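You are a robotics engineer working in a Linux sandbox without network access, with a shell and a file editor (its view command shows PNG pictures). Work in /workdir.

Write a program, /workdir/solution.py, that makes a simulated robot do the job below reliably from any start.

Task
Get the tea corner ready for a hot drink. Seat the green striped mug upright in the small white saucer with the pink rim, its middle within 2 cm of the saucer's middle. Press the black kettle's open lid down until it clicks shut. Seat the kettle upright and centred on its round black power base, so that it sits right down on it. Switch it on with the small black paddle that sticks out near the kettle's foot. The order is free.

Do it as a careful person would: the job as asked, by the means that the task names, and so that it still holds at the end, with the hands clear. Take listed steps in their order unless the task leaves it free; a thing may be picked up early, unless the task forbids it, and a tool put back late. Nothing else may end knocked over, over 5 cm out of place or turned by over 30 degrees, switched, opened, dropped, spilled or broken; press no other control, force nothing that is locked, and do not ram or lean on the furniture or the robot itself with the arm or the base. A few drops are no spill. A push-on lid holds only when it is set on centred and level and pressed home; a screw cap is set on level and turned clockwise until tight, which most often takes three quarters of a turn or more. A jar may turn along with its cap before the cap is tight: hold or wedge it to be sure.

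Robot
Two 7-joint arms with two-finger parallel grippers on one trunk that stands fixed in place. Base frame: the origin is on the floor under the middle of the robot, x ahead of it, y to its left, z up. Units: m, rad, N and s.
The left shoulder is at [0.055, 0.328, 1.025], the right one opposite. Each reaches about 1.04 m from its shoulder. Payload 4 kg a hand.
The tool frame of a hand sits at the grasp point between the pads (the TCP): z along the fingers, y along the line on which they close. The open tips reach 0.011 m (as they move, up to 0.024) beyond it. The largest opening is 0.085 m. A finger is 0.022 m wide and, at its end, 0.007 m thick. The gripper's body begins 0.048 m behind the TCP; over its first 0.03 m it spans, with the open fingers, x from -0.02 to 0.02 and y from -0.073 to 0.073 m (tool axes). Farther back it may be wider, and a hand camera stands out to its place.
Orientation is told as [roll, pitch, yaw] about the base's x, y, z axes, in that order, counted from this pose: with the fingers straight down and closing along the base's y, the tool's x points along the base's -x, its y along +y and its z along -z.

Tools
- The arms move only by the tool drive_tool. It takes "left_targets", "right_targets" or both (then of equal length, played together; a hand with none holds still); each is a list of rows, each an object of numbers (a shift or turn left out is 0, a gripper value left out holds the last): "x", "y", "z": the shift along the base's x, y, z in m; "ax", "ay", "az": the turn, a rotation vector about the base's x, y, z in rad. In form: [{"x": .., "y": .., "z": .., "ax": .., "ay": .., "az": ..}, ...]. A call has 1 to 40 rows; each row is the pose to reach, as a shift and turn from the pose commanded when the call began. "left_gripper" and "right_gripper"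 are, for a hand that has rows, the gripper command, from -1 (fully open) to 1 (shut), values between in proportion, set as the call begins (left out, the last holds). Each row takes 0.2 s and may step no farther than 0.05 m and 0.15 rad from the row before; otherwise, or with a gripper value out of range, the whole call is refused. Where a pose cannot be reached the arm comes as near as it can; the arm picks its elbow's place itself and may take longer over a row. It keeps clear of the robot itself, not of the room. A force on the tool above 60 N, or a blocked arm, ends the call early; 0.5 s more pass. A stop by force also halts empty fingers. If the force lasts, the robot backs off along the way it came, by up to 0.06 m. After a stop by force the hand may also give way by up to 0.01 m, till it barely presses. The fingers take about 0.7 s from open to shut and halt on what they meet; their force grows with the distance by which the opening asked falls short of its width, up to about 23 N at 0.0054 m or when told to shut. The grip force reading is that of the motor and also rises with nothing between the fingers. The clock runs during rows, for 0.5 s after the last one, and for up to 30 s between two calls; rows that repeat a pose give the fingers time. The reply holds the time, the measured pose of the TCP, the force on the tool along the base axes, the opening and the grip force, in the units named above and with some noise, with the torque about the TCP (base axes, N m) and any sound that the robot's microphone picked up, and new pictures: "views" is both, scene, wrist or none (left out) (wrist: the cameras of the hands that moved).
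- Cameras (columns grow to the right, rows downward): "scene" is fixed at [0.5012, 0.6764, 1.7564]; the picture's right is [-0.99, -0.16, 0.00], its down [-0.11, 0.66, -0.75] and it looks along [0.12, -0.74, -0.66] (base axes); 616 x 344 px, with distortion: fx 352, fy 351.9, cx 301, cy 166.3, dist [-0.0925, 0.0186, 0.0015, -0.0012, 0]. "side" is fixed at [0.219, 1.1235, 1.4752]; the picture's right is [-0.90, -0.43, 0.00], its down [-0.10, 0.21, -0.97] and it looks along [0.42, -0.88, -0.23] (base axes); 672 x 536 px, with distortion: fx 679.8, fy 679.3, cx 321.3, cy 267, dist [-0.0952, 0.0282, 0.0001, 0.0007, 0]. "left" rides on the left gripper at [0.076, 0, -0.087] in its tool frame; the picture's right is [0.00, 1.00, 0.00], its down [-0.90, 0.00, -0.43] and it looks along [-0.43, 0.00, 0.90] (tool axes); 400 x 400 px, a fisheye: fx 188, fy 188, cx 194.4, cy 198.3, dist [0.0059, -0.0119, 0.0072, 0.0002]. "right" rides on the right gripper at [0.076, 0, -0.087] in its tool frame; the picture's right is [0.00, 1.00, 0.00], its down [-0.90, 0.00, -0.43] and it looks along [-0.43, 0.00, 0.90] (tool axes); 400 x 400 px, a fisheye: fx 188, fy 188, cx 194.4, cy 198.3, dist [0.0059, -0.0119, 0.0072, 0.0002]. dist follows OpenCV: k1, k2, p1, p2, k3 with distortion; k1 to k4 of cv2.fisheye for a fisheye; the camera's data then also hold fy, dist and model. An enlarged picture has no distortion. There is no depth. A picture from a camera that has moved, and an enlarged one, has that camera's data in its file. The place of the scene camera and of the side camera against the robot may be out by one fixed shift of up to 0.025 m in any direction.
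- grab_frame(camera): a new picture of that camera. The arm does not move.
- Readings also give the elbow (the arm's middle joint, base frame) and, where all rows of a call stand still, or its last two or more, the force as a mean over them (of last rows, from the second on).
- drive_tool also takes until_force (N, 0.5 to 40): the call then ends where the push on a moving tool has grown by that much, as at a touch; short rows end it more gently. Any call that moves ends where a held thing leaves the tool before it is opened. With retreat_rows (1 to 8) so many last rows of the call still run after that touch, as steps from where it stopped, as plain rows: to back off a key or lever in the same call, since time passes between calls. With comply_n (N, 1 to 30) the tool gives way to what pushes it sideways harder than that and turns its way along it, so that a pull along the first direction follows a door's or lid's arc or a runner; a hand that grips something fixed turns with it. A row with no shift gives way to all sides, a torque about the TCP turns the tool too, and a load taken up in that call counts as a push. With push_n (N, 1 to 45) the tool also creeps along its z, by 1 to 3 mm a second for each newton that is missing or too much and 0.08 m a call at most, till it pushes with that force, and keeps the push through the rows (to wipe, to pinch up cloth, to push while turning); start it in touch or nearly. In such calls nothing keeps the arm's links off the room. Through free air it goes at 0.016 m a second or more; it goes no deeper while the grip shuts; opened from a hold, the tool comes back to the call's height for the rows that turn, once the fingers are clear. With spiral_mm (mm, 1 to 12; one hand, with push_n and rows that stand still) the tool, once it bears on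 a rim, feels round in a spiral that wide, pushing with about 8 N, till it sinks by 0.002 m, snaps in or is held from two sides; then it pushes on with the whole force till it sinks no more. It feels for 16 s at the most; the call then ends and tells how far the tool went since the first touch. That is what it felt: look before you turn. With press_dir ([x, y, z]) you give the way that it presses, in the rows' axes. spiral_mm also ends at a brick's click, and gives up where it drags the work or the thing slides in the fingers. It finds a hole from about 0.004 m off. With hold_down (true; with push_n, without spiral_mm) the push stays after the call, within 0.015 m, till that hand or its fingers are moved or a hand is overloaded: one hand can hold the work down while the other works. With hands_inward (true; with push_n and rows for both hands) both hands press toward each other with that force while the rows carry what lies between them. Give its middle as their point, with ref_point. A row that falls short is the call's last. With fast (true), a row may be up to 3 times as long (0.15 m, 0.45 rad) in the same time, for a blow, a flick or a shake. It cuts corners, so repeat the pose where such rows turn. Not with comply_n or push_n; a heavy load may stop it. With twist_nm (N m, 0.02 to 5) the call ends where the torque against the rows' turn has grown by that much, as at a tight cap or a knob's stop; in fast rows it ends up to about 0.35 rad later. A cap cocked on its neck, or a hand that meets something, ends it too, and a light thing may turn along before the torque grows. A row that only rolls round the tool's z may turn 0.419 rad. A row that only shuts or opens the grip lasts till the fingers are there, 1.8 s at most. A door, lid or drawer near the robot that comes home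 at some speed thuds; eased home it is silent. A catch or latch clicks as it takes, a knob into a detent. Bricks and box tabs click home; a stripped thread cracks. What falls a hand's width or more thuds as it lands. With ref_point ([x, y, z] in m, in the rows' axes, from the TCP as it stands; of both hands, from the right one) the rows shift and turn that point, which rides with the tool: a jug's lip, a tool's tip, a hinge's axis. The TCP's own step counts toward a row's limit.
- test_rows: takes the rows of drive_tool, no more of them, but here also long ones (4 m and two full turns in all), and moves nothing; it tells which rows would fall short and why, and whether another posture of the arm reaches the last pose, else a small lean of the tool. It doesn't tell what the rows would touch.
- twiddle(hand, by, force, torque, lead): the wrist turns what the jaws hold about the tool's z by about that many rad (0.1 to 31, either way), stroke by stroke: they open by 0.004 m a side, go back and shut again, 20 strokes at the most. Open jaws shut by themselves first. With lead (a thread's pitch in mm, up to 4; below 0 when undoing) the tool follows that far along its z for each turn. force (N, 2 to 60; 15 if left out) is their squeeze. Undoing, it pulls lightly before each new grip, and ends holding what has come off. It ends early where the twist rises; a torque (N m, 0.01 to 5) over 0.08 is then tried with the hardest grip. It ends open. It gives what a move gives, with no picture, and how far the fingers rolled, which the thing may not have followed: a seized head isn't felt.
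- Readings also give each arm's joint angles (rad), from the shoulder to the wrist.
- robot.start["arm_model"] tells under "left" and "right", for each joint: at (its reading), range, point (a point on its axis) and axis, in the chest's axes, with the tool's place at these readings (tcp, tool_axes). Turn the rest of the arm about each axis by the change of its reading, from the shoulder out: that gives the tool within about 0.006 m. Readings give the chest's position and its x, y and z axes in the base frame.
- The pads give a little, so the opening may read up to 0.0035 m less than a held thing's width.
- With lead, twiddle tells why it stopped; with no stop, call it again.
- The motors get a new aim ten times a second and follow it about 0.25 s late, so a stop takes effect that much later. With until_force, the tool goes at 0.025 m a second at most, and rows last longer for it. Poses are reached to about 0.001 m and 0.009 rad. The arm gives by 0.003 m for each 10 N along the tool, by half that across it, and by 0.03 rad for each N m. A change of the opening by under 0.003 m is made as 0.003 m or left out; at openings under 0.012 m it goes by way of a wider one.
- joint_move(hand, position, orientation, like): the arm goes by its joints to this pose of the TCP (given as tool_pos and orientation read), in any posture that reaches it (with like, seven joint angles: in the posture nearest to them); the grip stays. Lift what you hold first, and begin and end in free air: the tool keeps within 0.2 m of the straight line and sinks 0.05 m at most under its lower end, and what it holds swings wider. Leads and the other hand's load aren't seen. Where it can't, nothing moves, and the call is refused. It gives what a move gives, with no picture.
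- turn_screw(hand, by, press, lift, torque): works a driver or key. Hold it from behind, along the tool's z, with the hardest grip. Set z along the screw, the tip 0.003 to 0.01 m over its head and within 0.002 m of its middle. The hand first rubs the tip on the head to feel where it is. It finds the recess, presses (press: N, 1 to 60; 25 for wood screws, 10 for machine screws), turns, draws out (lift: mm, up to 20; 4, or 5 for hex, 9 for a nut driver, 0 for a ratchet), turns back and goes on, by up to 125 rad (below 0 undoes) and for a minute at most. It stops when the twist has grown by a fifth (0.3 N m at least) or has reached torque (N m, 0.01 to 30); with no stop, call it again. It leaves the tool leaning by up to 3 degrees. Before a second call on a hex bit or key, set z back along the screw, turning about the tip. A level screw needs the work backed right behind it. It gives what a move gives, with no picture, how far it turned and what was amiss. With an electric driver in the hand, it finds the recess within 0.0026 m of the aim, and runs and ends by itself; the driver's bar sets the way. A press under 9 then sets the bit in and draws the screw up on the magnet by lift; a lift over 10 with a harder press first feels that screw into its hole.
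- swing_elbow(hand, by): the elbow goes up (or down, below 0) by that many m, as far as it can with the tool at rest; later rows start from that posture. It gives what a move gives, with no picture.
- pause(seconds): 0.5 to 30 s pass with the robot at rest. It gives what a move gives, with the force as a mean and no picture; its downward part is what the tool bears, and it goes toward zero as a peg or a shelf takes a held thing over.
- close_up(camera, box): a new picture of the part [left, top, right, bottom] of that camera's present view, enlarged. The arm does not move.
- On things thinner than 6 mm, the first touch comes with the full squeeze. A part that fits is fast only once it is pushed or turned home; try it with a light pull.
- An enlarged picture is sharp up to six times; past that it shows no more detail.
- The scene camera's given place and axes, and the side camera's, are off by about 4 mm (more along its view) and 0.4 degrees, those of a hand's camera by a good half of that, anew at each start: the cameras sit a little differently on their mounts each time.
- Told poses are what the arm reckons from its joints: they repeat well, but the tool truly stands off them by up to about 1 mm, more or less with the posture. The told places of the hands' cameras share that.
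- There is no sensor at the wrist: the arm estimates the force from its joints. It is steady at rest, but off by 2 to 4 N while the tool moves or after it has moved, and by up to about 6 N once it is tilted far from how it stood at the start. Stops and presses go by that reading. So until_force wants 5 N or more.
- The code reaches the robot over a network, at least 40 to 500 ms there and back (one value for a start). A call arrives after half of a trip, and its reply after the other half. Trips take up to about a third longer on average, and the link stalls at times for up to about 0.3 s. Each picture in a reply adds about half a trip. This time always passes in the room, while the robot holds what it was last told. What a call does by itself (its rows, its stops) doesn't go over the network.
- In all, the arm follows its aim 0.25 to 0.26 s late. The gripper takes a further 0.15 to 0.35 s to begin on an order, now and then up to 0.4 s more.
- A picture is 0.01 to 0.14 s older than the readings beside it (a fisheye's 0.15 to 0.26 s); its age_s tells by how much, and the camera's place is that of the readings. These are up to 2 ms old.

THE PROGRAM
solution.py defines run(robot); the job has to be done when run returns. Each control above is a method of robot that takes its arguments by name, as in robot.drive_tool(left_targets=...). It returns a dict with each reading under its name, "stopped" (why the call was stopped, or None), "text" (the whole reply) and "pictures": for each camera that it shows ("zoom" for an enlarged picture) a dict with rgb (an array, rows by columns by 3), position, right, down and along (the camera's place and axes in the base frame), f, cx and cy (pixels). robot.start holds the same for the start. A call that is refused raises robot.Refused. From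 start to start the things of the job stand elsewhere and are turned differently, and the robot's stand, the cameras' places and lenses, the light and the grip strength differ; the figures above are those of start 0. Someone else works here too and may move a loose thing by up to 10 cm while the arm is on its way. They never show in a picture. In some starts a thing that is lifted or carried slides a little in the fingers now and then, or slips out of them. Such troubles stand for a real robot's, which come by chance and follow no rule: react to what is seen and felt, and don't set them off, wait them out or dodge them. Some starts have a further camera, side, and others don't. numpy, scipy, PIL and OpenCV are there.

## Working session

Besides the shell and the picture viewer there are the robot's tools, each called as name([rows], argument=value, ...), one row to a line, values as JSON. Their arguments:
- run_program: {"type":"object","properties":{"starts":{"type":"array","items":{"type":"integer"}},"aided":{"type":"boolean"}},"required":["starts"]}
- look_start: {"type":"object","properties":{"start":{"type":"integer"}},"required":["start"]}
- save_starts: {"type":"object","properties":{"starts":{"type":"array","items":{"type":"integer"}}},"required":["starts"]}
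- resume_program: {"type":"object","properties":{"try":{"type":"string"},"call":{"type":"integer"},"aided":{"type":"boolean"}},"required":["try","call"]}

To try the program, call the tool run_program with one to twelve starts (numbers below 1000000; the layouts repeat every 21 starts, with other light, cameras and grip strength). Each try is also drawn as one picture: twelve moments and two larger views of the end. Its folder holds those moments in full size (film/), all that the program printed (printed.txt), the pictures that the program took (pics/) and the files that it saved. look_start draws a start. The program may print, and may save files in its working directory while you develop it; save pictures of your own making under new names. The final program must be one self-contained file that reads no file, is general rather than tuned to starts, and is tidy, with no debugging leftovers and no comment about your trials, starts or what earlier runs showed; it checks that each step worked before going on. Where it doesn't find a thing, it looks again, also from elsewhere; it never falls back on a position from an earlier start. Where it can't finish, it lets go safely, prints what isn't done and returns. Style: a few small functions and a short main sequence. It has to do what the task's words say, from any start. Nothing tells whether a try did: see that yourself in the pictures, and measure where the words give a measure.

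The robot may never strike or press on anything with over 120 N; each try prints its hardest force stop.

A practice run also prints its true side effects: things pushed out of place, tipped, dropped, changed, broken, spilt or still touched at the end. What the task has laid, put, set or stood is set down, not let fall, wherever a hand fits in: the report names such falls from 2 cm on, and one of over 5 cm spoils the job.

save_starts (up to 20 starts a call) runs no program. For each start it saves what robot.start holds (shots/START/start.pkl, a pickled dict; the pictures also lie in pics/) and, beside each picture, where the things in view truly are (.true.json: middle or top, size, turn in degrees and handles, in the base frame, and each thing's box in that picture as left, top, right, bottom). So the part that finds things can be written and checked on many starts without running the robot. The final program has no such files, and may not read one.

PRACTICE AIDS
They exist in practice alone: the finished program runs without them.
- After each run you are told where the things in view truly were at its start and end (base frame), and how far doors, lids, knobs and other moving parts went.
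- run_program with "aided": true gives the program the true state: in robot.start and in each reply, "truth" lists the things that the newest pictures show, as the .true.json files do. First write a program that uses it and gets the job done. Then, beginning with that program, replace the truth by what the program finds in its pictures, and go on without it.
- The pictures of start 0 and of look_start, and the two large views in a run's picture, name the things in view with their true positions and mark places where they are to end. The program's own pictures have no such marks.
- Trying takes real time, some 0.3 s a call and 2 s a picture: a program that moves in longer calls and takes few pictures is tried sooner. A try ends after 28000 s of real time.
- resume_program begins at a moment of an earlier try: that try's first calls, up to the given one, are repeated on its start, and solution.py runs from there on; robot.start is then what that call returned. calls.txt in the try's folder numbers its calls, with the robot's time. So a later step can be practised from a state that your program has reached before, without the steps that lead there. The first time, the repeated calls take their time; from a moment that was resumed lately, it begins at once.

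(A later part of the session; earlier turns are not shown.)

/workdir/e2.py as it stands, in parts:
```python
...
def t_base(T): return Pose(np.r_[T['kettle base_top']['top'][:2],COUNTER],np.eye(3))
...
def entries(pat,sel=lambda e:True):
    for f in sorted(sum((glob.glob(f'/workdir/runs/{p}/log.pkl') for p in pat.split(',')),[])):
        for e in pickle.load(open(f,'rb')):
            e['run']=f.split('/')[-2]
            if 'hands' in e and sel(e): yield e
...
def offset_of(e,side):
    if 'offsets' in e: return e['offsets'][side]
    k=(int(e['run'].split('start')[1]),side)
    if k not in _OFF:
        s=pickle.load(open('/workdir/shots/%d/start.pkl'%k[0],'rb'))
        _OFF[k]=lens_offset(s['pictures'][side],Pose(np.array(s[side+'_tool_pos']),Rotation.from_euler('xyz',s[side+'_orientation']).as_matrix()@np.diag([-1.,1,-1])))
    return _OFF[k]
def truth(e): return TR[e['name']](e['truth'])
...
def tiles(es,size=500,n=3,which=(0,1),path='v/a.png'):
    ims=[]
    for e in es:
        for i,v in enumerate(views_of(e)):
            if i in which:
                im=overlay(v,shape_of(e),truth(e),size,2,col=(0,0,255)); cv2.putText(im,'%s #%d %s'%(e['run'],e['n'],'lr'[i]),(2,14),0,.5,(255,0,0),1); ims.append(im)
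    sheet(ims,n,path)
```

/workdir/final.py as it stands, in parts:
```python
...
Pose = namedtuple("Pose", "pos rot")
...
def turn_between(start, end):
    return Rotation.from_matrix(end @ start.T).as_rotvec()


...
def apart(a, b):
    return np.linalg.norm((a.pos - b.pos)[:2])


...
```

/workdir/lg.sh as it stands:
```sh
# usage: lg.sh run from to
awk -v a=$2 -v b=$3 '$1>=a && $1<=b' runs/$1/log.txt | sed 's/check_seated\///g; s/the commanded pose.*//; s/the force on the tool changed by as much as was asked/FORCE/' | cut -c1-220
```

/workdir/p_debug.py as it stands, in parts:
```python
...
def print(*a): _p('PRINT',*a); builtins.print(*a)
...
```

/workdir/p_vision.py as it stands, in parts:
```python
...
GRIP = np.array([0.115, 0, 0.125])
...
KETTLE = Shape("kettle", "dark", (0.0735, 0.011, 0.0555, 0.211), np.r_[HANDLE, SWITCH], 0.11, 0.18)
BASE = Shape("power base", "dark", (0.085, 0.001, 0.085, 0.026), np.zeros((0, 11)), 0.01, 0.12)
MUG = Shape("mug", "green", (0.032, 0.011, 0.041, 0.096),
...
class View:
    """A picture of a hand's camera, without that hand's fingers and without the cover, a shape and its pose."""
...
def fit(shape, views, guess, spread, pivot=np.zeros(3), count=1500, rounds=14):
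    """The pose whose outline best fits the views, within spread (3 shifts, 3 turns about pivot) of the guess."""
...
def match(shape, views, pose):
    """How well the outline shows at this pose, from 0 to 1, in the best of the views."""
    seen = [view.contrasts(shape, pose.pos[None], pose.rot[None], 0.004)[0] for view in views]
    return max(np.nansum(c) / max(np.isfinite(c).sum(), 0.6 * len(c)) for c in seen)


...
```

```bash
cd /workdir && sh lg.sh 017_start44 80 520 | grep -v "travel\|mug\|saucer\| l d " | sed 's/ q \[.*\] //; s/power base/B/; s/kettle/K/; s/gap 0.0/g/' | cut -c1-140
```

```text
87   V approach near #45 K [ 0.795 -0.018  0.945] yaw -176 lean 0.0 m 0.52z 0.82 ERR [-3.  0.  0.] [ 0.  0. -1.]
90 #46 r d approach [ 0.685 -0.085  1.084] F [ 3. -4. -0.] g619
90   V approach near #48 K [ 0.795 -0.018  0.945] yaw -176 lean 0.0 m 0.52z 0.77 ERR [-2.  0.  0.] [ 0.  0. -1.]
95 #49 r d seat_K [ 0.681 -0.027  1.069] F [ 2. -4. -1.] g619
98 #50 r d grasp [ 0.681 -0.027  1.069] F [ 0. -5. -1.] g392
101 #51 r d carry [ 0.681 -0.026  1.111] F [  3.  -3. -14.] g392
101   V held #53 K [ 0.801 -0.013  0.993] yaw -175 lean 4.2 m 0.52z 0.26 ERR [1. 3. 1.] [ 1. -1.  0.]
105 #54 r d carry [ 0.686 -0.113  1.113] F [  2.  -3. -14.] g392
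105   V held #56 K [ 0.802 -0.122  0.991] yaw 175 lean 2.1 m 0.50z 0.29 ERR [-1.  2.  1.] [ 0. -0.  0.]
110 #57 r d carry [ 0.705 -0.27   1.112] F [  1.  -3. -13.] g392
116   V held #61 K [ 0.818 -0.294  0.987] yaw 166 lean 0.9 m 0.42z 0.29 ERR [ 6. 15.  0.] [ 0. -1.  6.]
116   V spot near #63 B [ 0.815 -0.306  0.945] yaw -76 lean 0.0 m 0.69z 0.00z ERR [1. 4. 0.]
120 #64 r d carry [ 0.706 -0.271  1.101] F [  2.  -1. -12.] g392
120   V held #66 K [ 0.807 -0.318  0.973] yaw 153 lean 0.9 m 0.46z 0.25 ERR [-1. -0.  0.] [-0. -0. -2.]
120   V spot near #68 B [ 0.813 -0.309  0.945] yaw -153 lean 0.0 m 0.63z 0.06z ERR [-1.  1.  0.]
124 #69 r d carry [ 0.705 -0.273  1.1  ] F [  3.  -2. -12.] g392
124   V held #71 K [ 0.818 -0.293  0.975] yaw 168 lean 0.7 m 0.45z 0.27 ERR [ 4. 16.  1.] [ 0. -1.  6.]
124   V spot near #73 B [ 0.814 -0.304  0.945] yaw -159 lean 0.0 m 0.67z 0.00z ERR [0. 6. 0.]
128 #74 r d carry [ 0.707 -0.269  1.101] F [  2.  -2. -14.] g389
128   V held #76 K [ 0.802 -0.311  0.968] yaw 153 lean 4.0 m 0.46z 0.23 ERR [-6.  8. -0.] [ 1.  4. -1.]
128   V spot near #78 B [ 0.813 -0.306  0.945] yaw -147 lean 0.0 m 0.66z 0.00z ERR [-1.  4.  0.]
132 #79 r d carry [ 0.705 -0.274  1.1  ] F [  3.  -2. -14.] g389
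132   V held #81 K [ 0.817 -0.292  0.974] yaw 170 lean 1.2 m 0.44z 0.24 ERR [-2. 22.  0.] [-0.  3.  9.]
132   V spot near #83 B [ 0.815 -0.306  0.945] yaw -9 lean 0.0 m 0.60z 0.00z ERR [1. 4. 0.]
132   V spot wide #85 B [ 0.864 -0.195  0.945] yaw -54 lean 0.0 m 0.16 0.31 ERR [ 50. 115.   0.]
132   V spot near #87 B [ 0.86  -0.204  0.945] yaw 33 lean 0.0 m 0.13z 0.29z ERR [ 46. 106.   0.]
138 #88 r d carry [ 0.708 -0.27   1.101] F [  2.  -2. -14.] g389
138   V held #90 K [ 0.81  -0.306  0.973] yaw 158 lean 2.6 m 0.34z 0.27 ERR [-1. 26. -1.] [ 1.  5. 10.]
138   V spot near #92 B [ 0.814 -0.307  0.945] yaw -52 lean 0.0 m 0.63z 0.00z ERR [-0.  3.  0.]
142 #93 r d carry [ 0.706 -0.274  1.099] F [  1.  -1. -13.] g389
144 #94 r d seat_K [ 0.706 -0.272  1.093] F [ 2. -0. -9.] g389["stopped in row 7 (right hand): FORCE; 
147 #95 r d let_go [ 0.706 -0.274  1.092] F [2. 0. 2.] g633
149 #96 r d let_go [ 0.653 -0.369  1.11 ] F [ 3. -1.  1.] g633
149   V find near #98 K [ 0.81  -0.317  0.961] yaw 153 lean 0.0 m 0.46z 0.56 ERR [-0. 11. -4.] [ 3. -1. -1.]
149   V lean #98 K [ 0.806 -0.327  0.965] yaw 153 lean 4.2 m 0.50z 0.72 ERR [-3.  2.  0.] [-1.  1. -1.]
149   V check_seated near #100 B [ 0.811 -0.308  0.945] yaw 157 lean 0.0 m 0.60z 0.44z ERR [-3.  2.  0.]
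149   V check_seated wide #102 B [ 0.812 -0.307  0.945] yaw 20 lean 0.0 m 0.53 0.41 ERR [-2.  3.  0.]
149   V check_seated near #104 B [ 0.811 -0.308  0.945] yaw 148 lean 0.0 m 0.59z 0.44z ERR [-3.  2.  0.]
149   SEATED K off 20.6 lean 4.2 TRUE off 18.9 z 20.1 lean 3.3
149 PRINT Seat the K on its base: the kettle does not stand in the middle of the B.
156 #105 r d clear_hands [ 0.606 -0.455  1.126] F [ 2. -0.  1.] g633
179 STEP seat_K
179   V find near #113 K [ 0.808 -0.318  0.961] yaw 153 lean 0.0 m 0.30z 0.38z ERR [-1. 11. -4.] [ 3. -1. -1.]
179   V lean #113 K [ 0.788 -0.329  0.958] yaw 154 lean 9.1 m 0.26z 0.33z ERR [-22.  -0.  -7.] [-1.  7.  1.]
179   V find wide #115 K [ 0.802 -0.319  0.945] yaw 151 lean 0.0 m 0.35 0.31 ERR [ -8.   9. -20.] [ 3. -1. -3.]
179   V find near #117 K [ 0.809 -0.318  0.961] yaw 153 lean 0.0 m 0.30z 0.39z ERR [-1. 11. -4.] [ 3. -1. -0.]
179   V lean #117 K [ 0.803 -0.319  0.964] yaw 153 lean 1.9 m 0.39z 0.39z ERR [-7.  9. -1.] [ 3.  1. -1.]
192   V find near #121 K [ 0.81  -0.317  0.961] yaw 153 lean 0.0 m 0.36z 0.38z ERR [ 0. 12. -4.] [ 3. -1. -0.]
192   V lean #121 K [ 0.806 -0.321  0.963] yaw 153 lean 2.6 m 0.41z 0.39z ERR [-4.  7. -2.] [ 1.  1. -0.]
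192   V find wide #123 K [ 0.802 -0.32   0.945] yaw 150 lean 0.0 m 0.32 0.30 ERR [ -8.   8. -20.] [ 3. -1. -4.]
192   V find near #125 K [ 0.809 -0.317  0.961] yaw 153 lean 0.0 m 0.37z 0.39z ERR [-1. 11. -4.] [ 3. -1. -0.]
192   V lean #125 K [ 0.805 -0.324  0.963] yaw 154 lean 3.8 m 0.43z 0.38z ERR [-5.  4. -2.] [-0.  1.  0.]
192   V spot near #127 B [ 0.811 -0.307  0.945] yaw -171 lean 0.0 m 0.63z 0.59z ERR [-3.  3.  0.]
224   V approach near #133 K [ 0.803 -0.327  0.961] yaw 151 lean 0.0 m 0.25z 0.60 ERR [-7.  1. -4.] [ 3. -1. -2.]
224   V lean #133 K [ 0.807 -0.327  0.965] yaw 153 lean 3.3 m 0.34z 0.69 ERR [-3.  2. -0.] [ 0. -0. -1.]
229 #134 r d approach [ 0.678 -0.319  1.103] F [ 2. -2.  1.] g619
229   V approach near #136 K [ 0.808 -0.319  0.961] yaw 153 lean 0.0 m 0.28z 0.42 ERR [-2. 10. -4.] [ 3. -1. -0.]
229   V lean #136 K [ 0.802 -0.329  0.964] yaw 150 lean 2.7 m 0.36z 0.52 ERR [-8. -0. -1.] [ 1.  1. -4.]
229   V approach wide #138 K [ 0.82  -0.288  0.961] yaw 169 lean 0.0 m 0.26 0.43 ERR [11. 41. -4.] [ 3. -0. 15.]
229   V approach near #140 K [ 0.819 -0.289  0.961] yaw 168 lean 0.0 m 0.24z 0.42 ERR [10. 39. -4.] [ 3. -0. 15.]
229   V lean #140 K [ 0.813 -0.31   0.964] yaw 159 lean 0.7 m 0.24z 0.42 ERR [ 3. 18. -1.] [ 3. -1.  6.]
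238 #141 r d seat_K [ 0.706 -0.267  1.09 ] F [ 2. -1.  0.] g619
240 #142 r d grasp [ 0.704 -0.267  1.088] F [-1. -2.  1.] g375
243 #143 r d carry [ 0.703 -0.273  1.111] F [  2.  -2. -14.] g375
243   V held #145 K [ 0.817 -0.308  0.992] yaw 162 lean 4.9 m 0.27z 0.29 ERR [ 5. 22. -1.] [ 1. -0.  9.]
243 PRINT Seat the K on its base: the kettle is not seen in the hand.
247 #146 r d clear_hands [ 0.702 -0.272  1.09 ] F [ 2. -0. -6.] g381["stopped in row 10 (right hand): FORCE; 
249 #147 r d let_go [ 0.702 -0.272  1.09 ] F [ 2. -2. -0.] g624
251 #148 r d let_go [ 0.649 -0.365  1.113] F [ 3. -0.  0.] g624
266 STEP seat_K
266   V find near #153 K [ 0.813 -0.315  0.961] yaw 156 lean 0.0 m 0.38z 0.36z ERR [ 1. 10. -3.] [ 3. -1. -2.]
266   V lean #153 K [ 0.811 -0.319  0.962] yaw 158 lean 2.8 m 0.40z 0.37z ERR [-1.  6. -3.] [ 0.  0. -0.]
266   V find wide #155 K [ 0.839 -0.302  0.945] yaw -135 lean 0.0 m 0.29 0.32 ERR [ 27.  22. -19.] [ 3.  1. 67.]
266   V find near #157 K [ 0.811 -0.316  0.961] yaw 157 lean 0.0 m 0.39z 0.38z ERR [-1.  9. -3.] [ 3. -1. -1.]
266   V lean #157 K [ 0.796 -0.325  0.952] yaw 158 lean 8.9 m 0.31z 0.38z ERR [-16.  -0. -12.] [-2.  7. -1.]
280   V find near #161 K [ 0.813 -0.313  0.961] yaw 158 lean 0.0 m 0.29z 0.33z ERR [ 1. 12. -3.] [ 3. -1. -1.]
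280   V lean #161 K [ 0.812 -0.32   0.963] yaw 159 lean 2.9 m 0.32z 0.35z ERR [-0.  5. -1.] [ 0. -0.  1.]
280   V find wide #163 K [ 0.795 -0.318  0.945] yaw 158 lean 0.0 m 0.20 0.36 ERR [-17.   6. -19.] [ 3. -1. -1.]
280   V find near #165 K [ 0.813 -0.313  0.961] yaw 158 lean 0.0 m 0.29z 0.38z ERR [ 1. 11. -3.] [ 3. -1. -1.]
280   V lean #165 K [ 0.787 -0.328  0.961] yaw 159 lean 11.5 m 0.39z 0.33z ERR [-25.  -3.  -4.] [-3.  9.  0.]
302   V find near #171 K [ 0.814 -0.313  0.961] yaw 158 lean 0.0 m 0.38z 0.32z ERR [ 2. 11. -3.] [ 3. -1. -0.]
302   V lean #171 K [ 0.799 -0.318  0.962] yaw 152 lean 5.3 m 0.26z 0.34z ERR [-13.   6.  -2.] [ 1.  4. -7.]
302   V find wide #173 K [ 0.843 -0.328  0.945] yaw -178 lean 0.0 m 0.33 0.31 ERR [ 31.  -4. -19.] [ 3.  0. 23.]
302   V find near #175 K [ 0.809 -0.314  0.961] yaw 157 lean 0.0 m 0.34z 0.32z ERR [-3. 11. -3.] [ 3. -1. -2.]
302   V lean #175 K [ 0.795 -0.31   0.962] yaw 158 lean 8.2 m 0.37z 0.32z ERR [-17.  14.  -3.] [ 4.  7. -1.]
321   V find near #181 K [ 0.814 -0.315  0.961] yaw 156 lean 0.0 m 0.21 0.36z ERR [ 2.  9. -3.] [ 3. -1. -3.]
321   V lean #181 K [ 0.811 -0.318  0.96 ] yaw 158 lean 3.2 m 0.32 0.38z ERR [-1.  6. -5.] [ 0.  1. -1.]
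321   V find wide #183 K [ 0.807 -0.315  0.945] yaw 157 lean 0.0 m 0.37 0.28 ERR [ -5.   9. -19.] [ 3. -1. -2.]
321   V find near #185 K [ 0.814 -0.315  0.961] yaw 156 lean 0.0 m 0.21 0.39z ERR [ 2. 10. -3.] [ 3. -1. -3.]
321   V lean #185 K [ 0.795 -0.325  0.952] yaw 158 lean 9.6 m 0.37 0.40z ERR [-17.  -0. -13.] [-2.  7. -0.]
337   V find near #191 K [ 0.811 -0.312  0.961] yaw 157 lean 0.0 m 0.37z 0.35z ERR [-1. 12. -3.] [ 3. -1. -1.]
337   V lean #191 K [ 0.793 -0.323  0.95 ] yaw 157 lean 8.9 m 0.31z 0.37z ERR [-19.   2. -14.] [-1.  7. -1.]
337   V find wide #193 K [ 0.832 -0.305  0.945] yaw 155 lean 0.0 m 0.20 0.34 ERR [ 20.  20. -19.] [ 3. -1. -4.]
337   V find near #195 K [ 0.81  -0.311  0.961] yaw 158 lean 0.0 m 0.36z 0.36z ERR [-2. 13. -3.] [ 3. -1. -1.]
337   V lean #195 K [ 0.81  -0.32   0.962] yaw 159 lean 3.3 m 0.43z 0.37z ERR [-2.  5. -2.] [0. 1. 0.]
337   V spot near #197 B [ 0.811 -0.306  0.945] yaw -159 lean 0.0 m 0.60z 0.49z ERR [-3.  4.  0.]
337   V spot wide #199 B [ 0.814 -0.311  0.945] yaw 62 lean 0.0 m 0.56 0.45 ERR [-0. -1.  0.]
337   V spot near #201 B [ 0.811 -0.306  0.945] yaw -8 lean 0.0 m 0.59z 0.49z ERR [-3.  4.  0.]
358   V approach near #205 K [ 0.811 -0.314  0.961] yaw 159 lean 0.0 m 0.34z 0.60 ERR [-1. 11. -3.] [ 3. -1.  1.]
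358   V lean #205 K [ 0.81  -0.321  0.963] yaw 159 lean 2.6 m 0.34z 0.71 ERR [-2.  4. -1.] [ 0. -0. -0.]
363 #206 r d approach [ 0.682 -0.328  1.102] F [ 3. -3.  0.] g624
363   V approach near #208 K [ 0.815 -0.304  0.961] yaw 165 lean 0.0 m 0.37z 0.47 ERR [ 3. 21. -3.] [ 3. -0.  6.]
363   V lean #208 K [ 0.81  -0.325  0.965] yaw 157 lean 2.8 m 0.33z 0.62 ERR [-2. -0.  0.] [ 0. -1. -2.]
368 #209 r d seat_K [ 0.704 -0.273  1.087] F [ 2. -2.  1.] g624
371 #210 r d grasp [ 0.703 -0.273  1.086] F [-1. -3.  1.] g389
373 #211 r d carry [ 0.704 -0.279  1.11 ] F [  2.  -2. -14.] g384
373   V held #213 K [ 0.815 -0.327  0.991] yaw 157 lean 4.5 m 0.41z 0.23 ERR [-3.  0. -0.] [-0. -0. -1.]
377 #214 r d carry [ 0.705 -0.279  1.112] F [  2.  -2. -14.] g384
377   V held #216 K [ 0.821 -0.304  0.992] yaw 168 lean 4.7 m 0.34z 0.27 ERR [ 3. 23. -1.] [ 0. -1. 11.]
380 #217 r d carry [ 0.708 -0.268  1.116] F [  2.  -2. -14.] g384
386   V held #221 K [ 0.807 -0.325  0.988] yaw 149 lean 0.4 m 0.47z 0.23 ERR [3. 3. 1.] [ 0. -1. -1.]
386   V spot near #223 B [ 0.814 -0.307  0.945] yaw -113 lean 0.0 m 0.64z -0.00z ERR [-0.  3.  0.]
390 #224 r d carry [ 0.707 -0.27   1.102] F [  3.  -2. -12.] g384
390   V held #226 K [ 0.818 -0.292  0.974] yaw 167 lean 0.8 m 0.46z 0.25 ERR [ 5. 16.  0.] [ 1. -1.  5.]
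390   V spot near #228 B [ 0.814 -0.304  0.945] yaw 169 lean 0.0 m 0.63z 0.00z ERR [-0.  6.  0.]
394 #229 r d carry [ 0.708 -0.267  1.102] F [  2.  -2. -12.] g384
394   V held #231 K [ 0.8   -0.305  0.968] yaw 158 lean 5.3 m 0.41z 0.28 ERR [-9. 14. -7.] [2. 4. 4.]
394   V spot near #233 B [ 0.812 -0.303  0.945] yaw 120 lean 0.0 m 0.62z 0.00z ERR [-2.  7.  0.]
398 #234 r d carry [ 0.708 -0.266  1.1  ] F [  2.  -2. -13.] g384
398   V held #236 K [ 0.818 -0.317  0.981] yaw 155 lean 4.0 m 0.39z 0.24 ERR [-1.  2. -0.] [ 0.  0. -1.]
398   V spot near #238 B [ 0.814 -0.307  0.945] yaw 79 lean 0.0 m 0.63z 0.01z ERR [0. 3. 0.]
402 #239 r d carry [ 0.708 -0.271  1.1  ] F [  2.  -2. -14.] g384
402   V held #241 K [ 0.82  -0.294  0.974] yaw 166 lean 1.1 m 0.40z 0.24 ERR [ 4. 17. -1.] [ 1. -1.  6.]
402   V spot near #243 B [ 0.815 -0.306  0.945] yaw 62 lean 0.0 m 0.58z 0.00z ERR [1. 4. 0.]
402   V spot wide #245 B [ 0.865 -0.191  0.945] yaw 47 lean 0.0 m 0.16 0.27 ERR [ 51. 119.   0.]
402   V spot near #247 B [ 0.86  -0.202  0.945] yaw 119 lean 0.0 m 0.14z 0.26z ERR [ 46. 108.   0.]
408 #248 r d carry [ 0.708 -0.271  1.102] F [  3.  -2. -12.] g384
408   V held #250 K [ 0.816 -0.299  0.976] yaw 165 lean 1.4 m 0.38z 0.28 ERR [ 6. 24.  1.] [ 1.  1. 10.]
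408   V spot near #252 B [ 0.814 -0.306  0.945] yaw 107 lean 0.0 m 0.65z 0.00z ERR [0. 4. 0.]
412 #253 r d carry [ 0.707 -0.27   1.098] F [  4.  -1. -12.] g384
412   V held #255 K [ 0.805 -0.326  0.973] yaw 149 lean 1.4 m 0.43z 0.23 ERR [1. 5. 0.] [ 1. -1. -1.]
412   V spot near #257 B [ 0.814 -0.307  0.945] yaw 152 lean 0.0 m 0.67z 0.00z ERR [0. 3. 0.]
416 #258 r d carry [ 0.709 -0.27   1.114] F [  3.  -2. -14.] g384
416 PRINT Seat the K on its base: the kettle could not be centred over the base.
419 #259 r d clear_hands [ 0.709 -0.269  1.088] F [ 1. -2. -7.] g384["stopped in row 12 (right hand): FORCE; 
422 #260 r d let_go [ 0.708 -0.267  1.091] F [ 0. -0.  0.] g624
425 #261 r d let_go [ 0.673 -0.37   1.113] F [ 3. -1.  0.] g627
448 STEP seat_K
448   V find near #269 K [ 0.818 -0.302  0.961] yaw 163 lean 0.0 m 0.44z 0.36z ERR [0. 7. 0.] [0. 0. 2.]
448   V lean #269 K [ 0.804 -0.318  0.959] yaw 152 lean 2.4 m 0.42z 0.30z ERR [-13.  -9.  -2.] [ 1.  2. -9.]
448   V find wide #271 K [ 0.825 -0.298  0.945] yaw 159 lean 0.0 m 0.18 0.37 ERR [  8.  11. -16.] [ 0.  0. -2.]
448   V find near #273 K [ 0.817 -0.302  0.961] yaw 163 lean 0.0 m 0.42z 0.39z ERR [-1.  6.  0.] [0. 0. 2.]
448   V lean #273 K [ 0.803 -0.32   0.948] yaw 160 lean 9.4 m 0.33z 0.43z ERR [-15. -12. -13.] [-7.  7. -1.]
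448   V spot near #275 B [ 0.811 -0.306  0.945] yaw -167 lean 0.0 m 0.62z 0.81z ERR [-3.  4.  0.]
469   V approach near #279 K [ 0.815 -0.305  0.961] yaw 162 lean 0.0 m 0.30z 0.77 ERR [-2.  3.  0.] [0. 0. 1.]
469   V lean #279 K [ 0.818 -0.305  0.961] yaw 162 lean 1.0 m 0.30z 0.77 ERR [ 0.  4. -0.] [ 0. -1.  1.]
473 #280 r d approach [ 0.688 -0.325  1.099] F [ 2. -1.  0.] g624
473   V approach near #282 K [ 0.814 -0.307  0.961] yaw 161 lean 0.0 m 0.30z 0.70 ERR [-3.  2.  0.] [0. 0. 0.]
473   V lean #282 K [ 0.816 -0.307  0.962] yaw 161 lean 1.0 m 0.30z 0.73 ERR [-1.  1.  1.] [-1. -1.  0.]
478 #283 r d seat_K [ 0.706 -0.27   1.085] F [ 3. -2.  1.] g624
482 #284 r d grasp [ 0.705 -0.27   1.085] F [ 2. -1.  1.] g389
484 #285 r d carry [ 0.705 -0.271  1.11 ] F [  3.  -1. -15.] g389
484   V held #287 K [ 0.817 -0.31   0.992] yaw 160 lean 3.7 m 0.43z 0.29 ERR [-3. -1.  1.] [-0. -1. -1.]
488 #288 r d carry [ 0.705 -0.269  1.111] F [  3.  -1. -14.] g389
488   V held #290 K [ 0.818 -0.313  0.994] yaw 159 lean 4.6 m 0.41z 0.29 ERR [-3. -5.  2.] [-1. -1. -2.]
491 #291 r d carry [ 0.706 -0.268  1.113] F [  3.  -1. -13.] g389
497   V held #295 K [ 0.814 -0.302  0.987] yaw 160 lean 0.6 m 0.43z 0.27 ERR [0. 0. 1.] [ 0. -1. -2.]
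497   V spot near #297 B [ 0.815 -0.307  0.945] yaw 29 lean 0.0 m 0.68z 0.00z ERR [1. 3. 0.]
501 #298 r d carry [ 0.708 -0.273  1.1  ] F [  2.  -0. -13.] g389
501   V held #300 K [ 0.811 -0.306  0.972] yaw 160 lean 2.0 m 0.41z 0.28 ERR [-2.  0.  0.] [-1.  1. -1.]
501   V spot near #302 B [ 0.814 -0.307  0.945] yaw 62 lean 0.0 m 0.66z 0.00z ERR [0. 3. 0.]
505 #303 r d carry [ 0.707 -0.273  1.099] F [  3.  -1. -14.] g389
508 #304 r d seat_K [ 0.706 -0.272  1.086] F [ 2. -0. -5.] g389["stopped in row 12 (right hand): FORCE; 
510 #305 r d let_go [ 0.705 -0.271  1.088] F [ 0. -0.  0.] g627
513 #306 r d let_go [ 0.676 -0.375  1.108] F [ 3. -2.  0.] g633
513   V find near #308 K [ 0.816 -0.303  0.961] yaw 163 lean 0.0 m 0.40z 0.76 ERR [-0.  4.  0.] [0. 0. 1.]
513   V lean #308 K [ 0.816 -0.306  0.962] yaw 162 lean 0.9 m 0.42z 0.76 ERR [-1.  1.  1.] [-1.  0. -0.]
513   V check_seated near #310 B [ 0.811 -0.31   0.945] yaw 117 lean 0.0 m 0.44z 0.37z ERR [-3. -0.  0.]
513   V check_seated wide #312 B [ 0.812 -0.31   0.945] yaw 29 lean 0.0 m 0.45 0.34 ERR [-2.  0.  0.]
513   V check_seated near #314 B [ 0.811 -0.311  0.945] yaw 85 lean 0.0 m 0.44z 0.33z ERR [-3. -1.  0.]
513   SEATED K off 4.0 lean 0.0 TRUE off 4.0 z 16.0 lean 0.0
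520 #315 r d clear_hands [ 0.647 -0.469  1.128] F [ 3. -1.  0.] g633
```

```bash
cd /workdir && grep -B12 -A14 "PRINT Seat" runs/017_start47/log.txt | cut -c1-330
```

```text
120 #71 l d travel [0.42  0.449 1.264] F [ 0. -0.  1.] gap 0.0851 q [-0.8 -0.1  0.2  1.7 -0.9  1.6  1.6] 
121 #72 r d travel [ 0.37  -0.24   1.245] F [-1. -1. -3.] gap 0.0641 q [ 1.2  0.  -0.1  1.9 -2.  -1.9  0.5] 
132 #73 r j travel [ 0.42  -0.45   1.265] F [-1. -3. -1.] gap 0.0641 q [-0.8 -0.1  0.2  1.7 -0.9  1.6  1.6] 
133 #74 r d travel [ 0.42  -0.45   1.265] F [-1. -3. -1.] gap 0.0851 q [-0.8 -0.1  0.2  1.7 -0.9  1.6  1.6] 
133 STEP seat_mug
133   V find wide #76 mug [ 0.864 -0.275  0.945] yaw 58 lean 0.0 m 0.11 0.51 ERR [ 160. -515.    0.] [  -0.   -0. -122.] tilt 0
133   V find near #78 mug [ 0.868 -0.274  0.945] yaw 57 lean 0.0 m 0.11z 0.54z ERR [ 164. -514.    0.] [  -0.   -0. -123.] tilt 0
133   V find wide #80 saucer [ 0.811 -0.037  0.945] yaw -54 lean 0.0 m 0.41 0.16 ERR [3. 5. 0.]
133   V find near #82 saucer [ 0.807 -0.037  0.945] yaw 173 lean 0.0 m 0.95z 0.23z ERR [-1.  5.  0.]
133 REFUSED joint_move  it found no way there; nothing moved
142 #83 l d travel [ 0.674 -0.077  1.249] F [ 0. -3.  1.] gap 0.0851 q [-2.3 -0.9 -1.8  0.1 -0.7  1.6 -0.6] ['left hand out of reach, approached as far as the arm can: row 18 (row 18: joint 4 at its end (1 is at the shoulder); short by 0.027 m and 0.035 rad)']
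143 #84 l d travel [ 0.675 -0.08   1.246] F [-0. -1.  0.] gap 0.0851 q [-2.3 -0.9 -1.8  0.1 -0.7  1.6 -0.6] ['left hand out of reach, approached as far as the arm can: row 1 (row 1: joint 4 at its end (1 is at the shoulder); short by 0.028 m and 0.017 rad)']
143 PRINT Seat the mug in the saucer: the left hand was held up (out of reach).
151 #85 l j travel [0.42  0.45  1.265] F [-0.  1.  0.] gap 0.0851 q [-1.  -0.1  0.1  1.7 -1.   1.6  1.6] 
151 #86 l d travel [0.42  0.45  1.264] F [-0. -1. -1.] gap 0.0851 q [-1.  -0.1  0.1  1.7 -1.   1.6  1.6] 
151 STEP seat_mug
151   V find near #88 mug [ 0.866 -0.276  0.945] yaw 59 lean 0.0 m 0.10z 0.52z ERR [ 162. -516.    0.] [  -0.   -0. -121.] tilt 0
151   V find wide #90 mug [0.704 0.243 0.945] yaw 176 lean 0.0 m 0.50 0.30 ERR [-0.  3.  0.] [ 0.  0. -4.] tilt 0
151   V find near #92 mug [0.702 0.242 0.945] yaw 176 lean 0.0 m 0.81z 0.59z ERR [-2.  2.  0.] [ 0.  0. -4.] tilt 0
151   V find near #94 saucer [ 0.807 -0.037  0.945] yaw 4 lean 0.0 m 0.96z 0.20z ERR [-1.  5.  0.]
161 #95 l j travel [0.576 0.255 1.245] F [-0. -1. -1.] gap 0.0851 q [ 0.1  0.  -0.1  1.4  0.1  1.  -0.1] 
162 #96 l d travel [0.638 0.247 1.09 ] F [ 0. -2.  0.] gap 0.0851 q [ 0.1  0.2 -0.   1.7  0.2  0.5 -0.2] 
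162   V approach near #98 mug [0.705 0.242 0.945] yaw -179 lean 0.0 m 0.88 0.47z ERR [0. 2. 0.] [0. 0. 1.] tilt 0
165 #99 l d approach [0.666 0.241 1.059] F [ 0. -0.  1.] gap 0.0851 q [ 0.2  0.3  0.   1.7  0.3  0.5 -0.4] 
165   V approach near #101 mug [0.704 0.24  0.945] yaw -180 lean 0.0 m 0.85 0.42z ERR [-1.  0.  0.] [0. 0. 0.] tilt 0
169 #102 l d seat_mug [0.704 0.24  1.012] F [ 1. -1.  0.] gap 0.0851 q [ 0.2  0.4  0.1  1.6  0.3  0.4 -0.4] 
171 #103 l d grasp [0.704 0.24  1.013] F [ 1. -0.  1.] gap 0.0753 q [ 0.2  0.4  0.1  1.6  0.3  0.4 -0.4] 
```

```bash
cd /workdir && cat > t27.py <<'EOF'
from e2 import *
es=[e for e in entries('017_start44') if e['n'] in(61,81)]+[e for e in entries('017_start52') if e['n'] in(66,)]
tiles(es,520,2,path='v/a.png')
es=[e for e in entries('017_start52') if e['n'] in(144,)]+[e for e in entries('017_start53') if e['n'] in(155,)]+[e for e in entries('017_start44') if e['n'] in(136,)]
tiles(es,520,2,path='v/b.png')
EOF
python3 t27.py
```

```text
(no output)
```

View /workdir/v/a.png

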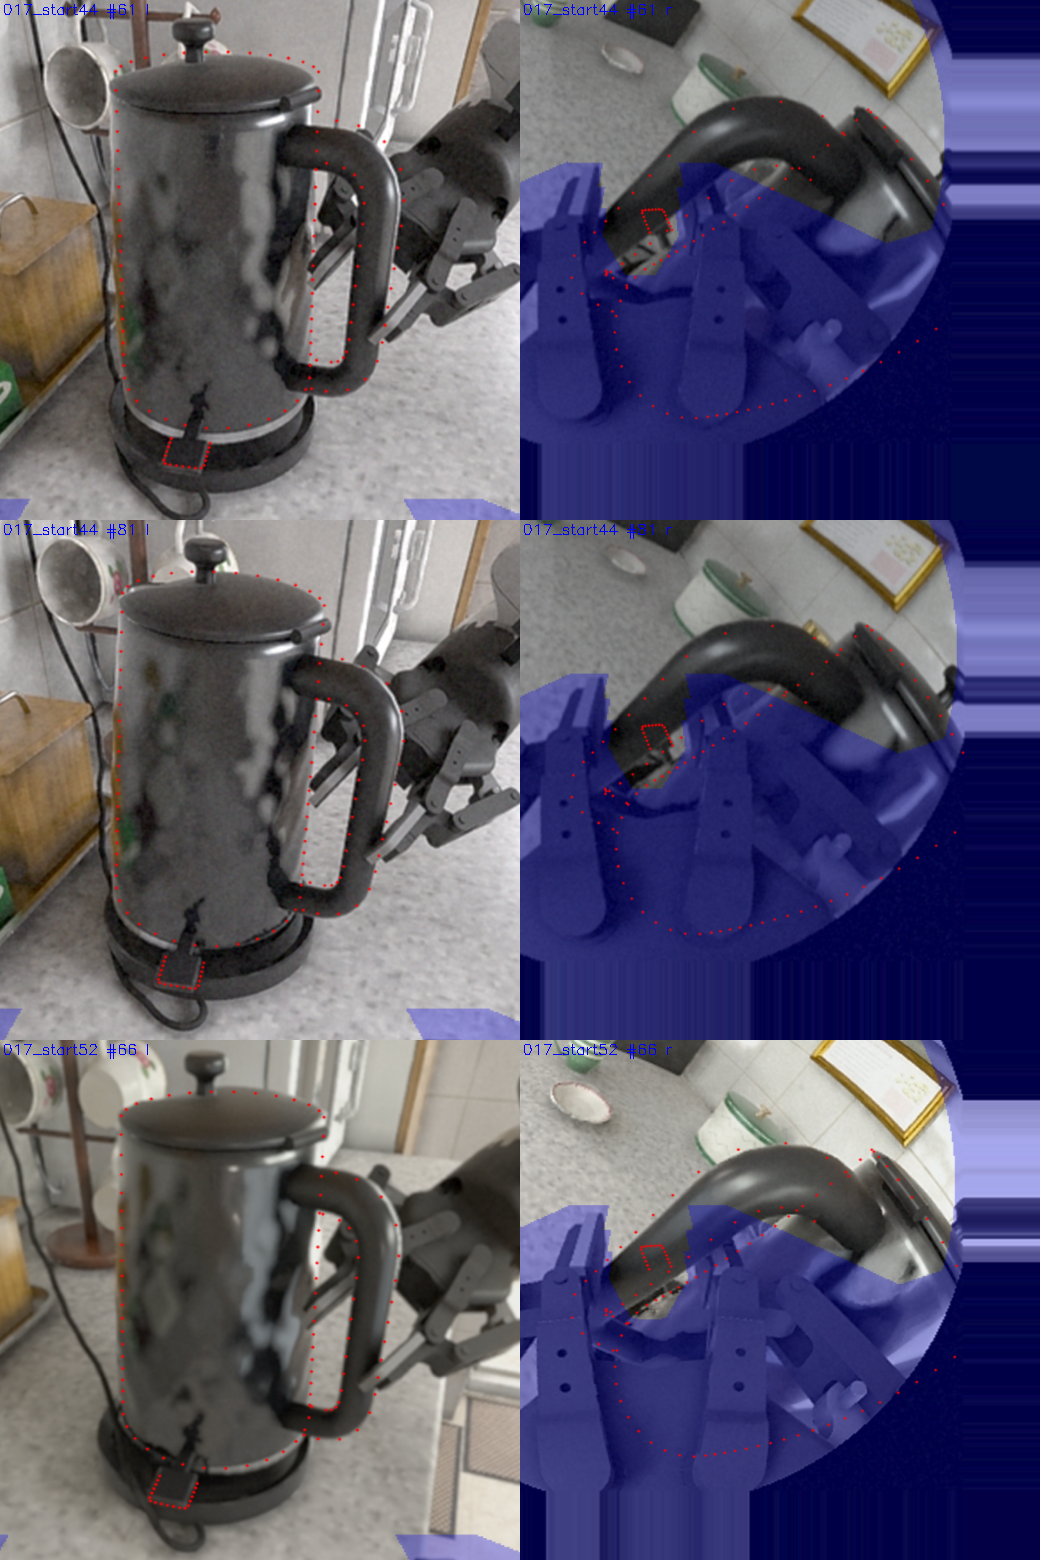

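View /workdir/v/b.png

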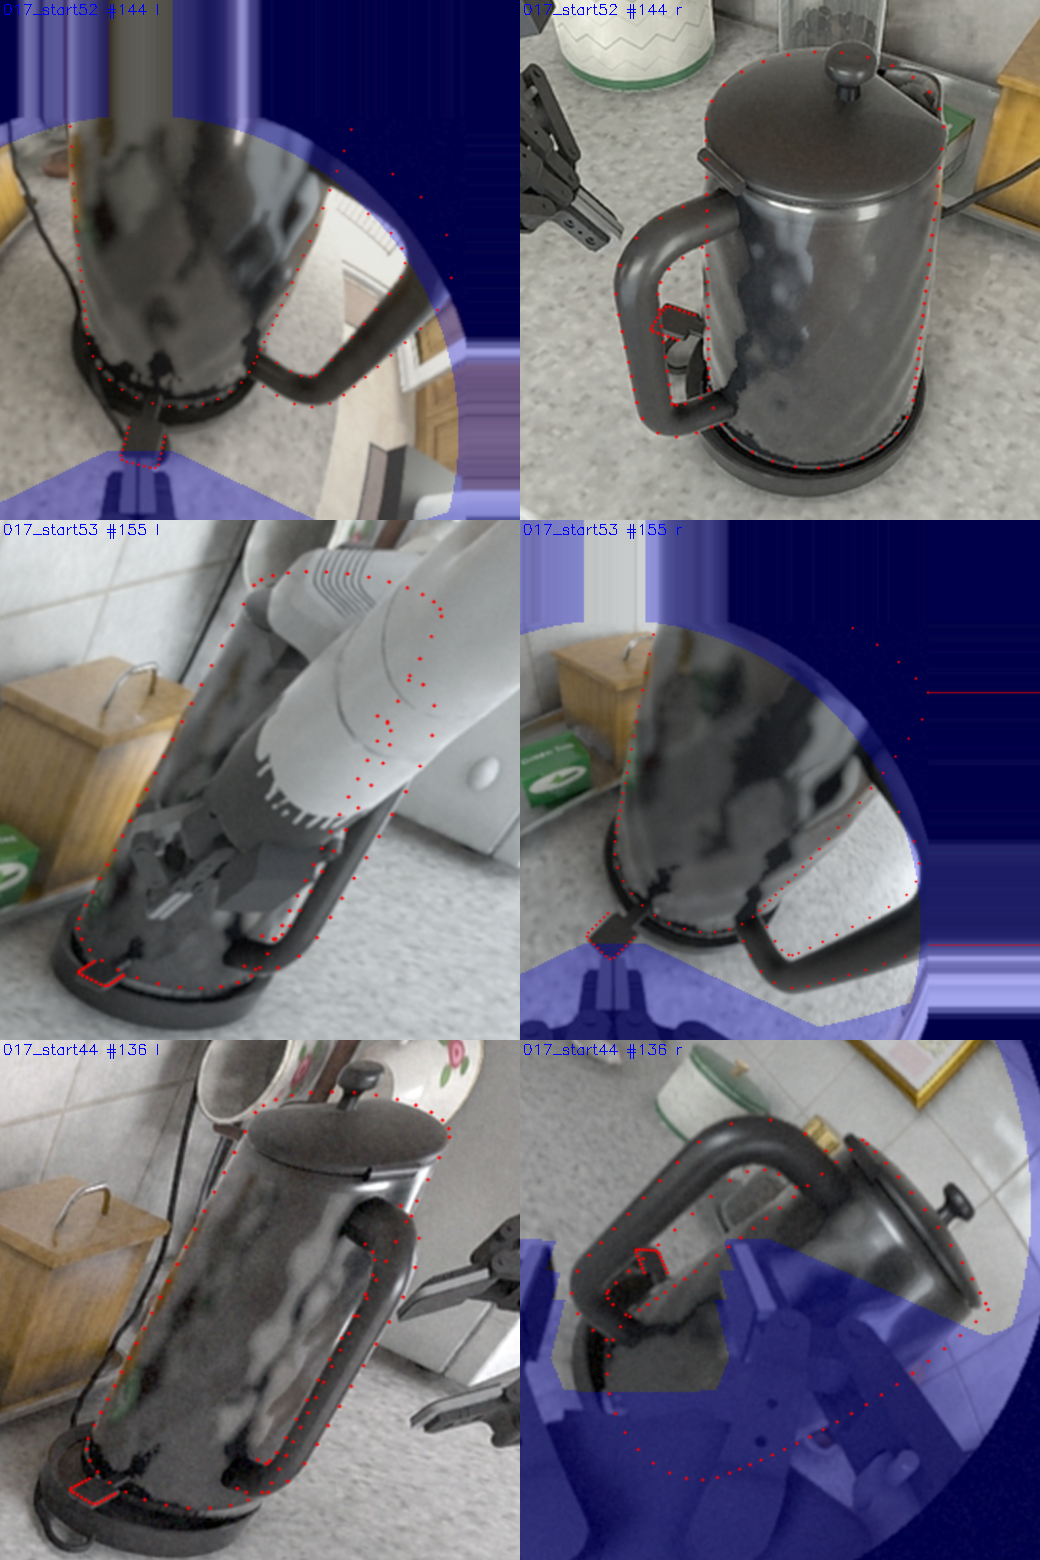

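```bash
cd /workdir && cat > t28.py <<'EOF'
from e2 import *
import sys
from multiprocessing import Pool
def views2(e,mask):
    cover=None
    if mask is not None:
        b=t_base(e['truth']); b=Pose(b.pos+np.r_[np.random.default_rng(e['n']).normal(size=2)*.003,0],b.rot)
        cover=(BASE._replace(cone=(.085+mask,.001,.085+mask,.026)),b)
    return [View(p,types.SimpleNamespace(pose=Pose(*h[0]),gap=h[1],lens_offset=offset_of(e,sd)),cover) for p,h,sd in zip(e['pics'],e['hands'],('left','right'))]
def one(e):
    t=truth(e); out=[]
    for mask in (None,0,.007):
        v=views2(e,mask); at=Pose(*e['at']); g=Pose(e['hands'][1][0][0]-at.rot@GRIP,at.rot)
        p=fit(KETTLE,v,g,[0.006,0.02,0.04,0.02,0.15,0.2],GRIP,5000,16)
        out.append(np.r_[(p.pos-t.pos)*1000,np.degrees(turn_between(t.rot,p.rot)),match(KETTLE,v,p)])
    return e['run'],e['n'],np.array(out)
if __name__=='__main__':
    es=[e for e in entries('013*,014*,017*') if 'see_held_kettle' in e['tag'] and 'kettle base_top' in e['truth'] and apart(truth(e),t_base(e['truth']))<.06]
    R=Pool(2).map(one,es)
    for r,n,o in R: print(r,n,' | '.join('%3.0f %3.0f %3.0f y%3.0f m%.2f'%(*x[:3],x[5],x[6]) for x in o))
    A=np.array([o for _,_,o in R]); d=np.linalg.norm(A[...,:2],axis=-1)
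    print(len(R),'mean',d.mean(0).round(1),'p90',np.percentile(d,90,0).round(1),'max',d.max(0).round(1))
EOF
OMP_NUM_THREADS=1 timeout 560 python3 t28.py
```

```text
013_start21 53   3  -1   1 y -1 m0.60 |   2  -1   1 y -0 m0.72 |   3   3   0 y -0 m0.73
013_start21 60   2  -2   1 y -1 m0.59 |   2   0   1 y -0 m0.73 |   0  -2   1 y -1 m0.70
013_start21 67   1  -2   1 y -1 m0.60 |   2   1   1 y -0 m0.70 |   1  -2   1 y -1 m0.65
013_start38 52   1   0   1 y -1 m0.58 |  -2  -0  -1 y -0 m0.73 |  -2   0  -0 y -0 m0.72
013_start38 59  -0  -1   0 y  0 m0.60 |  -0  -1   1 y -0 m0.74 |  -2  27  -2 y 11 m0.47
013_start38 66  -1  -3  -0 y -1 m0.61 |  -1  -5  -1 y -2 m0.73 |  -2  -0  -1 y -1 m0.71
013_start38 73   0  -2   0 y  0 m0.59 |  -1  -1  -0 y -0 m0.73 |  -1  -3  -1 y -1 m0.74
013_start38 80  -1  -4  -0 y -1 m0.65 |  -1   1  -1 y -0 m0.71 |  -1  -1  -1 y -1 m0.71
014_start26 53   3   3   2 y  1 m0.70 |   4   0   1 y -0 m0.74 |   4  -0   1 y -0 m0.74
014_start26 62   5   4   3 y  1 m0.64 |   3   3   2 y  1 m0.73 |   4   1   2 y  1 m0.72
014_start29 52   1  -3   2 y  0 m0.62 |  -1  -7   1 y -2 m0.73 |   1  -3   2 y -0 m0.74
014_start29 59   0  -2   2 y  1 m0.68 |   0  -4   2 y -0 m0.70 |  -2  -9   2 y -3 m0.67
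014_start33 52   0  -5   3 y -0 m0.55 |   0  -5   3 y -0 m0.64 |  -6  -7  -1 y  0 m0.72
014_start33 59  -2   2  -0 y  1 m0.62 |  -2  -1  -0 y  0 m0.75 |  -2  -1  -0 y  0 m0.74
014_start40 52   1  -3   1 y -1 m0.54 |   1  -1   1 y -0 m0.66 |   0  -1   1 y -1 m0.66
014_start40 59   1  -2   2 y -1 m0.54 |   0   1   2 y -0 m0.67 |   1  -2   2 y -1 m0.68
014_start40 66  -1   1   0 y  0 m0.57 |  -0   1   0 y  0 m0.65 |  -1  -1   0 y -0 m0.65
014_start40 75   1  -3   2 y -0 m0.55 |   1   1   1 y  0 m0.67 |   1   1   1 y  0 m0.67
014_start40 84   1   4   2 y  0 m0.54 |   1   2   2 y  0 m0.65 |   1  -4   2 y -1 m0.61
017_start44 61  -0   2  -1 y -1 m0.47 |  -1   0  -1 y -1 m0.59 |  -0   5  -1 y -0 m0.59
017_start44 66  -1   4   1 y -1 m0.45 |  -1   1   0 y -1 m0.60 |  -3   4  -1 y -1 m0.57
017_start44 71   3  15   1 y  6 m0.45 |  -2   4  -0 y -0 m0.60 |  -1   1   0 y -1 m0.60
017_start44 76   1  30  -1 y 12 m0.43 |   2   5   0 y -1 m0.63 |  -1   7  -1 y -1 m0.61
017_start44 81  -2  24   0 y 10 m0.44 |  -6  23  -2 y  6 m0.50 |   0  25  -1 y  8 m0.48
017_start44 90  12  31   3 y 14 m0.34 |   4  35   0 y 14 m0.54 |  -3   6   0 y  0 m0.58
017_start44 145  -4  18  -7 y  7 m0.27 |   4  23  -3 y  9 m0.32 |  15  33   2 y  9 m0.27
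017_start44 213  -6  17  -7 y  7 m0.29 |  -7  18  -7 y  8 m0.35 |   3  24  -1 y 11 m0.47
017_start44 216   4  24  -1 y 10 m0.34 |  -2  24  -5 y 11 m0.43 |   3  23  -1 y 11 m0.46
017_start44 221   2   4   0 y -1 m0.46 |   1   5  -1 y -0 m0.58 |   1   6  -1 y -0 m0.59
017_start44 226   5  16   1 y  5 m0.46 |   2   4   1 y -1 m0.53 |   7  13   2 y  4 m0.55
017_start44 231  -6  16  -6 y  1 m0.40 |  -4   9   0 y -0 m0.60 |   5  11   1 y  3 m0.51
017_start44 236   3  19   3 y  8 m0.41 |   2  21   1 y  8 m0.47 |  12  27   2 y 11 m0.45
017_start44 241   3  15  -1 y  6 m0.45 |  -0   4  -1 y -1 m0.58 |   4  16  -1 y  6 m0.50
017_start44 250  -3   5  -1 y -0 m0.40 |   5  25   1 y 10 m0.42 |  -0   3  -0 y -1 m0.59
017_start44 255   5  22   0 y 10 m0.32 |  -0   1  -0 y -1 m0.62 |  -0   3  -1 y -0 m0.60
017_start44 287  -2   3   1 y -0 m0.44 |  -1   4   0 y  0 m0.48 |  -3   3   1 y  0 m0.47
017_start44 290  -1   3   1 y -0 m0.44 |  -1  -1   0 y -1 m0.50 |  -2  -5   2 y -2 m0.41
017_start44 295   0  -3   1 y -2 m0.43 |  -1  -3   1 y -1 m0.53 |  -1   1   0 y -1 m0.55
017_start44 300   5  13   1 y  5 m0.44 |  -2   5   0 y -0 m0.50 |  -1   5   0 y  0 m0.49
017_start47 52   2   4   3 y  1 m0.68 |   1   0  -2 y -1 m0.77 |   2   1   2 y  0 m0.68
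017_start47 57   2   3   3 y  1 m0.63 |   2   3   3 y  1 m0.70 |   1   4   3 y  1 m0.69
017_start48 61   3   3  -2 y  1 m0.52 |   4   5   0 y -0 m0.60 |  -0   4  -4 y  1 m0.65
017_start48 66   3   3  -2 y -0 m0.56 |   3   4  -0 y -0 m0.62 |   3   4  -0 y -0 m0.60
017_start52 61  -2   5  -3 y  1 m0.48 |  -1  10  -4 y  5 m0.67 |  -0  12  -4 y  4 m0.63
017_start52 66  -2   9  -3 y  2 m0.44 |  -1   5  -2 y  0 m0.70 |  -2  10  -4 y  3 m0.64
017_start52 71  -3   9  -4 y  3 m0.43 |  -4   8  -4 y  1 m0.64 |  -4   9  -4 y  1 m0.63
017_start52 207  -3   9   1 y  7 m0.46 |  -6  11  -4 y  4 m0.65 |  -7   9  -4 y  5 m0.65
017_start52 210  -2  10   0 y  6 m0.48 |  -6  11  -4 y  4 m0.64 |   0  13   1 y  5 m0.55
017_start52 215   1  11  -2 y  5 m0.40 |  -3   5  -3 y  0 m0.65 |  -1   3  -2 y -0 m0.65
017_start52 220   2  15  -2 y  7 m0.42 |   2  14  -2 y  8 m0.50 |   3  15  -1 y  8 m0.48
017_start52 225   2  14  -2 y  5 m0.38 |  -3   2  -2 y -0 m0.66 |  -4   3  -3 y -0 m0.64
017_start52 230  -4  10  -4 y  1 m0.42 |  -0   7   2 y  0 m0.58 |  -3   7  -3 y  0 m0.66
017_start52 235  -3   8  -4 y  3 m0.44 |  -4   1  -3 y -1 m0.64 |  -3   4  -3 y  1 m0.63
017_start52 240   0  11  -3 y  5 m0.41 |  -4   2  -3 y  0 m0.67 |  -4   3  -3 y  0 m0.65
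017_start52 245  -2  10  -3 y  4 m0.45 |  -3   3  -2 y -0 m0.65 |  -3   2  -2 y -1 m0.64
017_start53 61   2  -2   0 y -1 m0.55 |   2  -0  -0 y -1 m0.68 |   2  -0  -0 y -1 m0.67
017_start53 66   1   2  -0 y -1 m0.56 |   1  -0  -0 y -0 m0.63 |  -0  -1  -1 y -1 m0.60
017_start56 60  -1   2  -2 y -0 m0.57 |  -2  -0  -2 y  1 m0.70 |  -3   1  -2 y  1 m0.68
017_start56 65   0   4   1 y  0 m0.56 |   1   1   2 y -1 m0.66 |  -5  -1  -3 y -1 m0.68
017_start56 70   2   3   2 y -0 m0.58 |   2   5   2 y -0 m0.70 |   2   4   2 y  0 m0.69
017_start56 75   1   6   1 y -0 m0.55 |   2   2   2 y -1 m0.67 |   1   6   1 y -1 m0.70
61 mean [8.4 6.5 7.5] p90 [18.2 19.  16.8] max [32.9 34.7 36.4]
```

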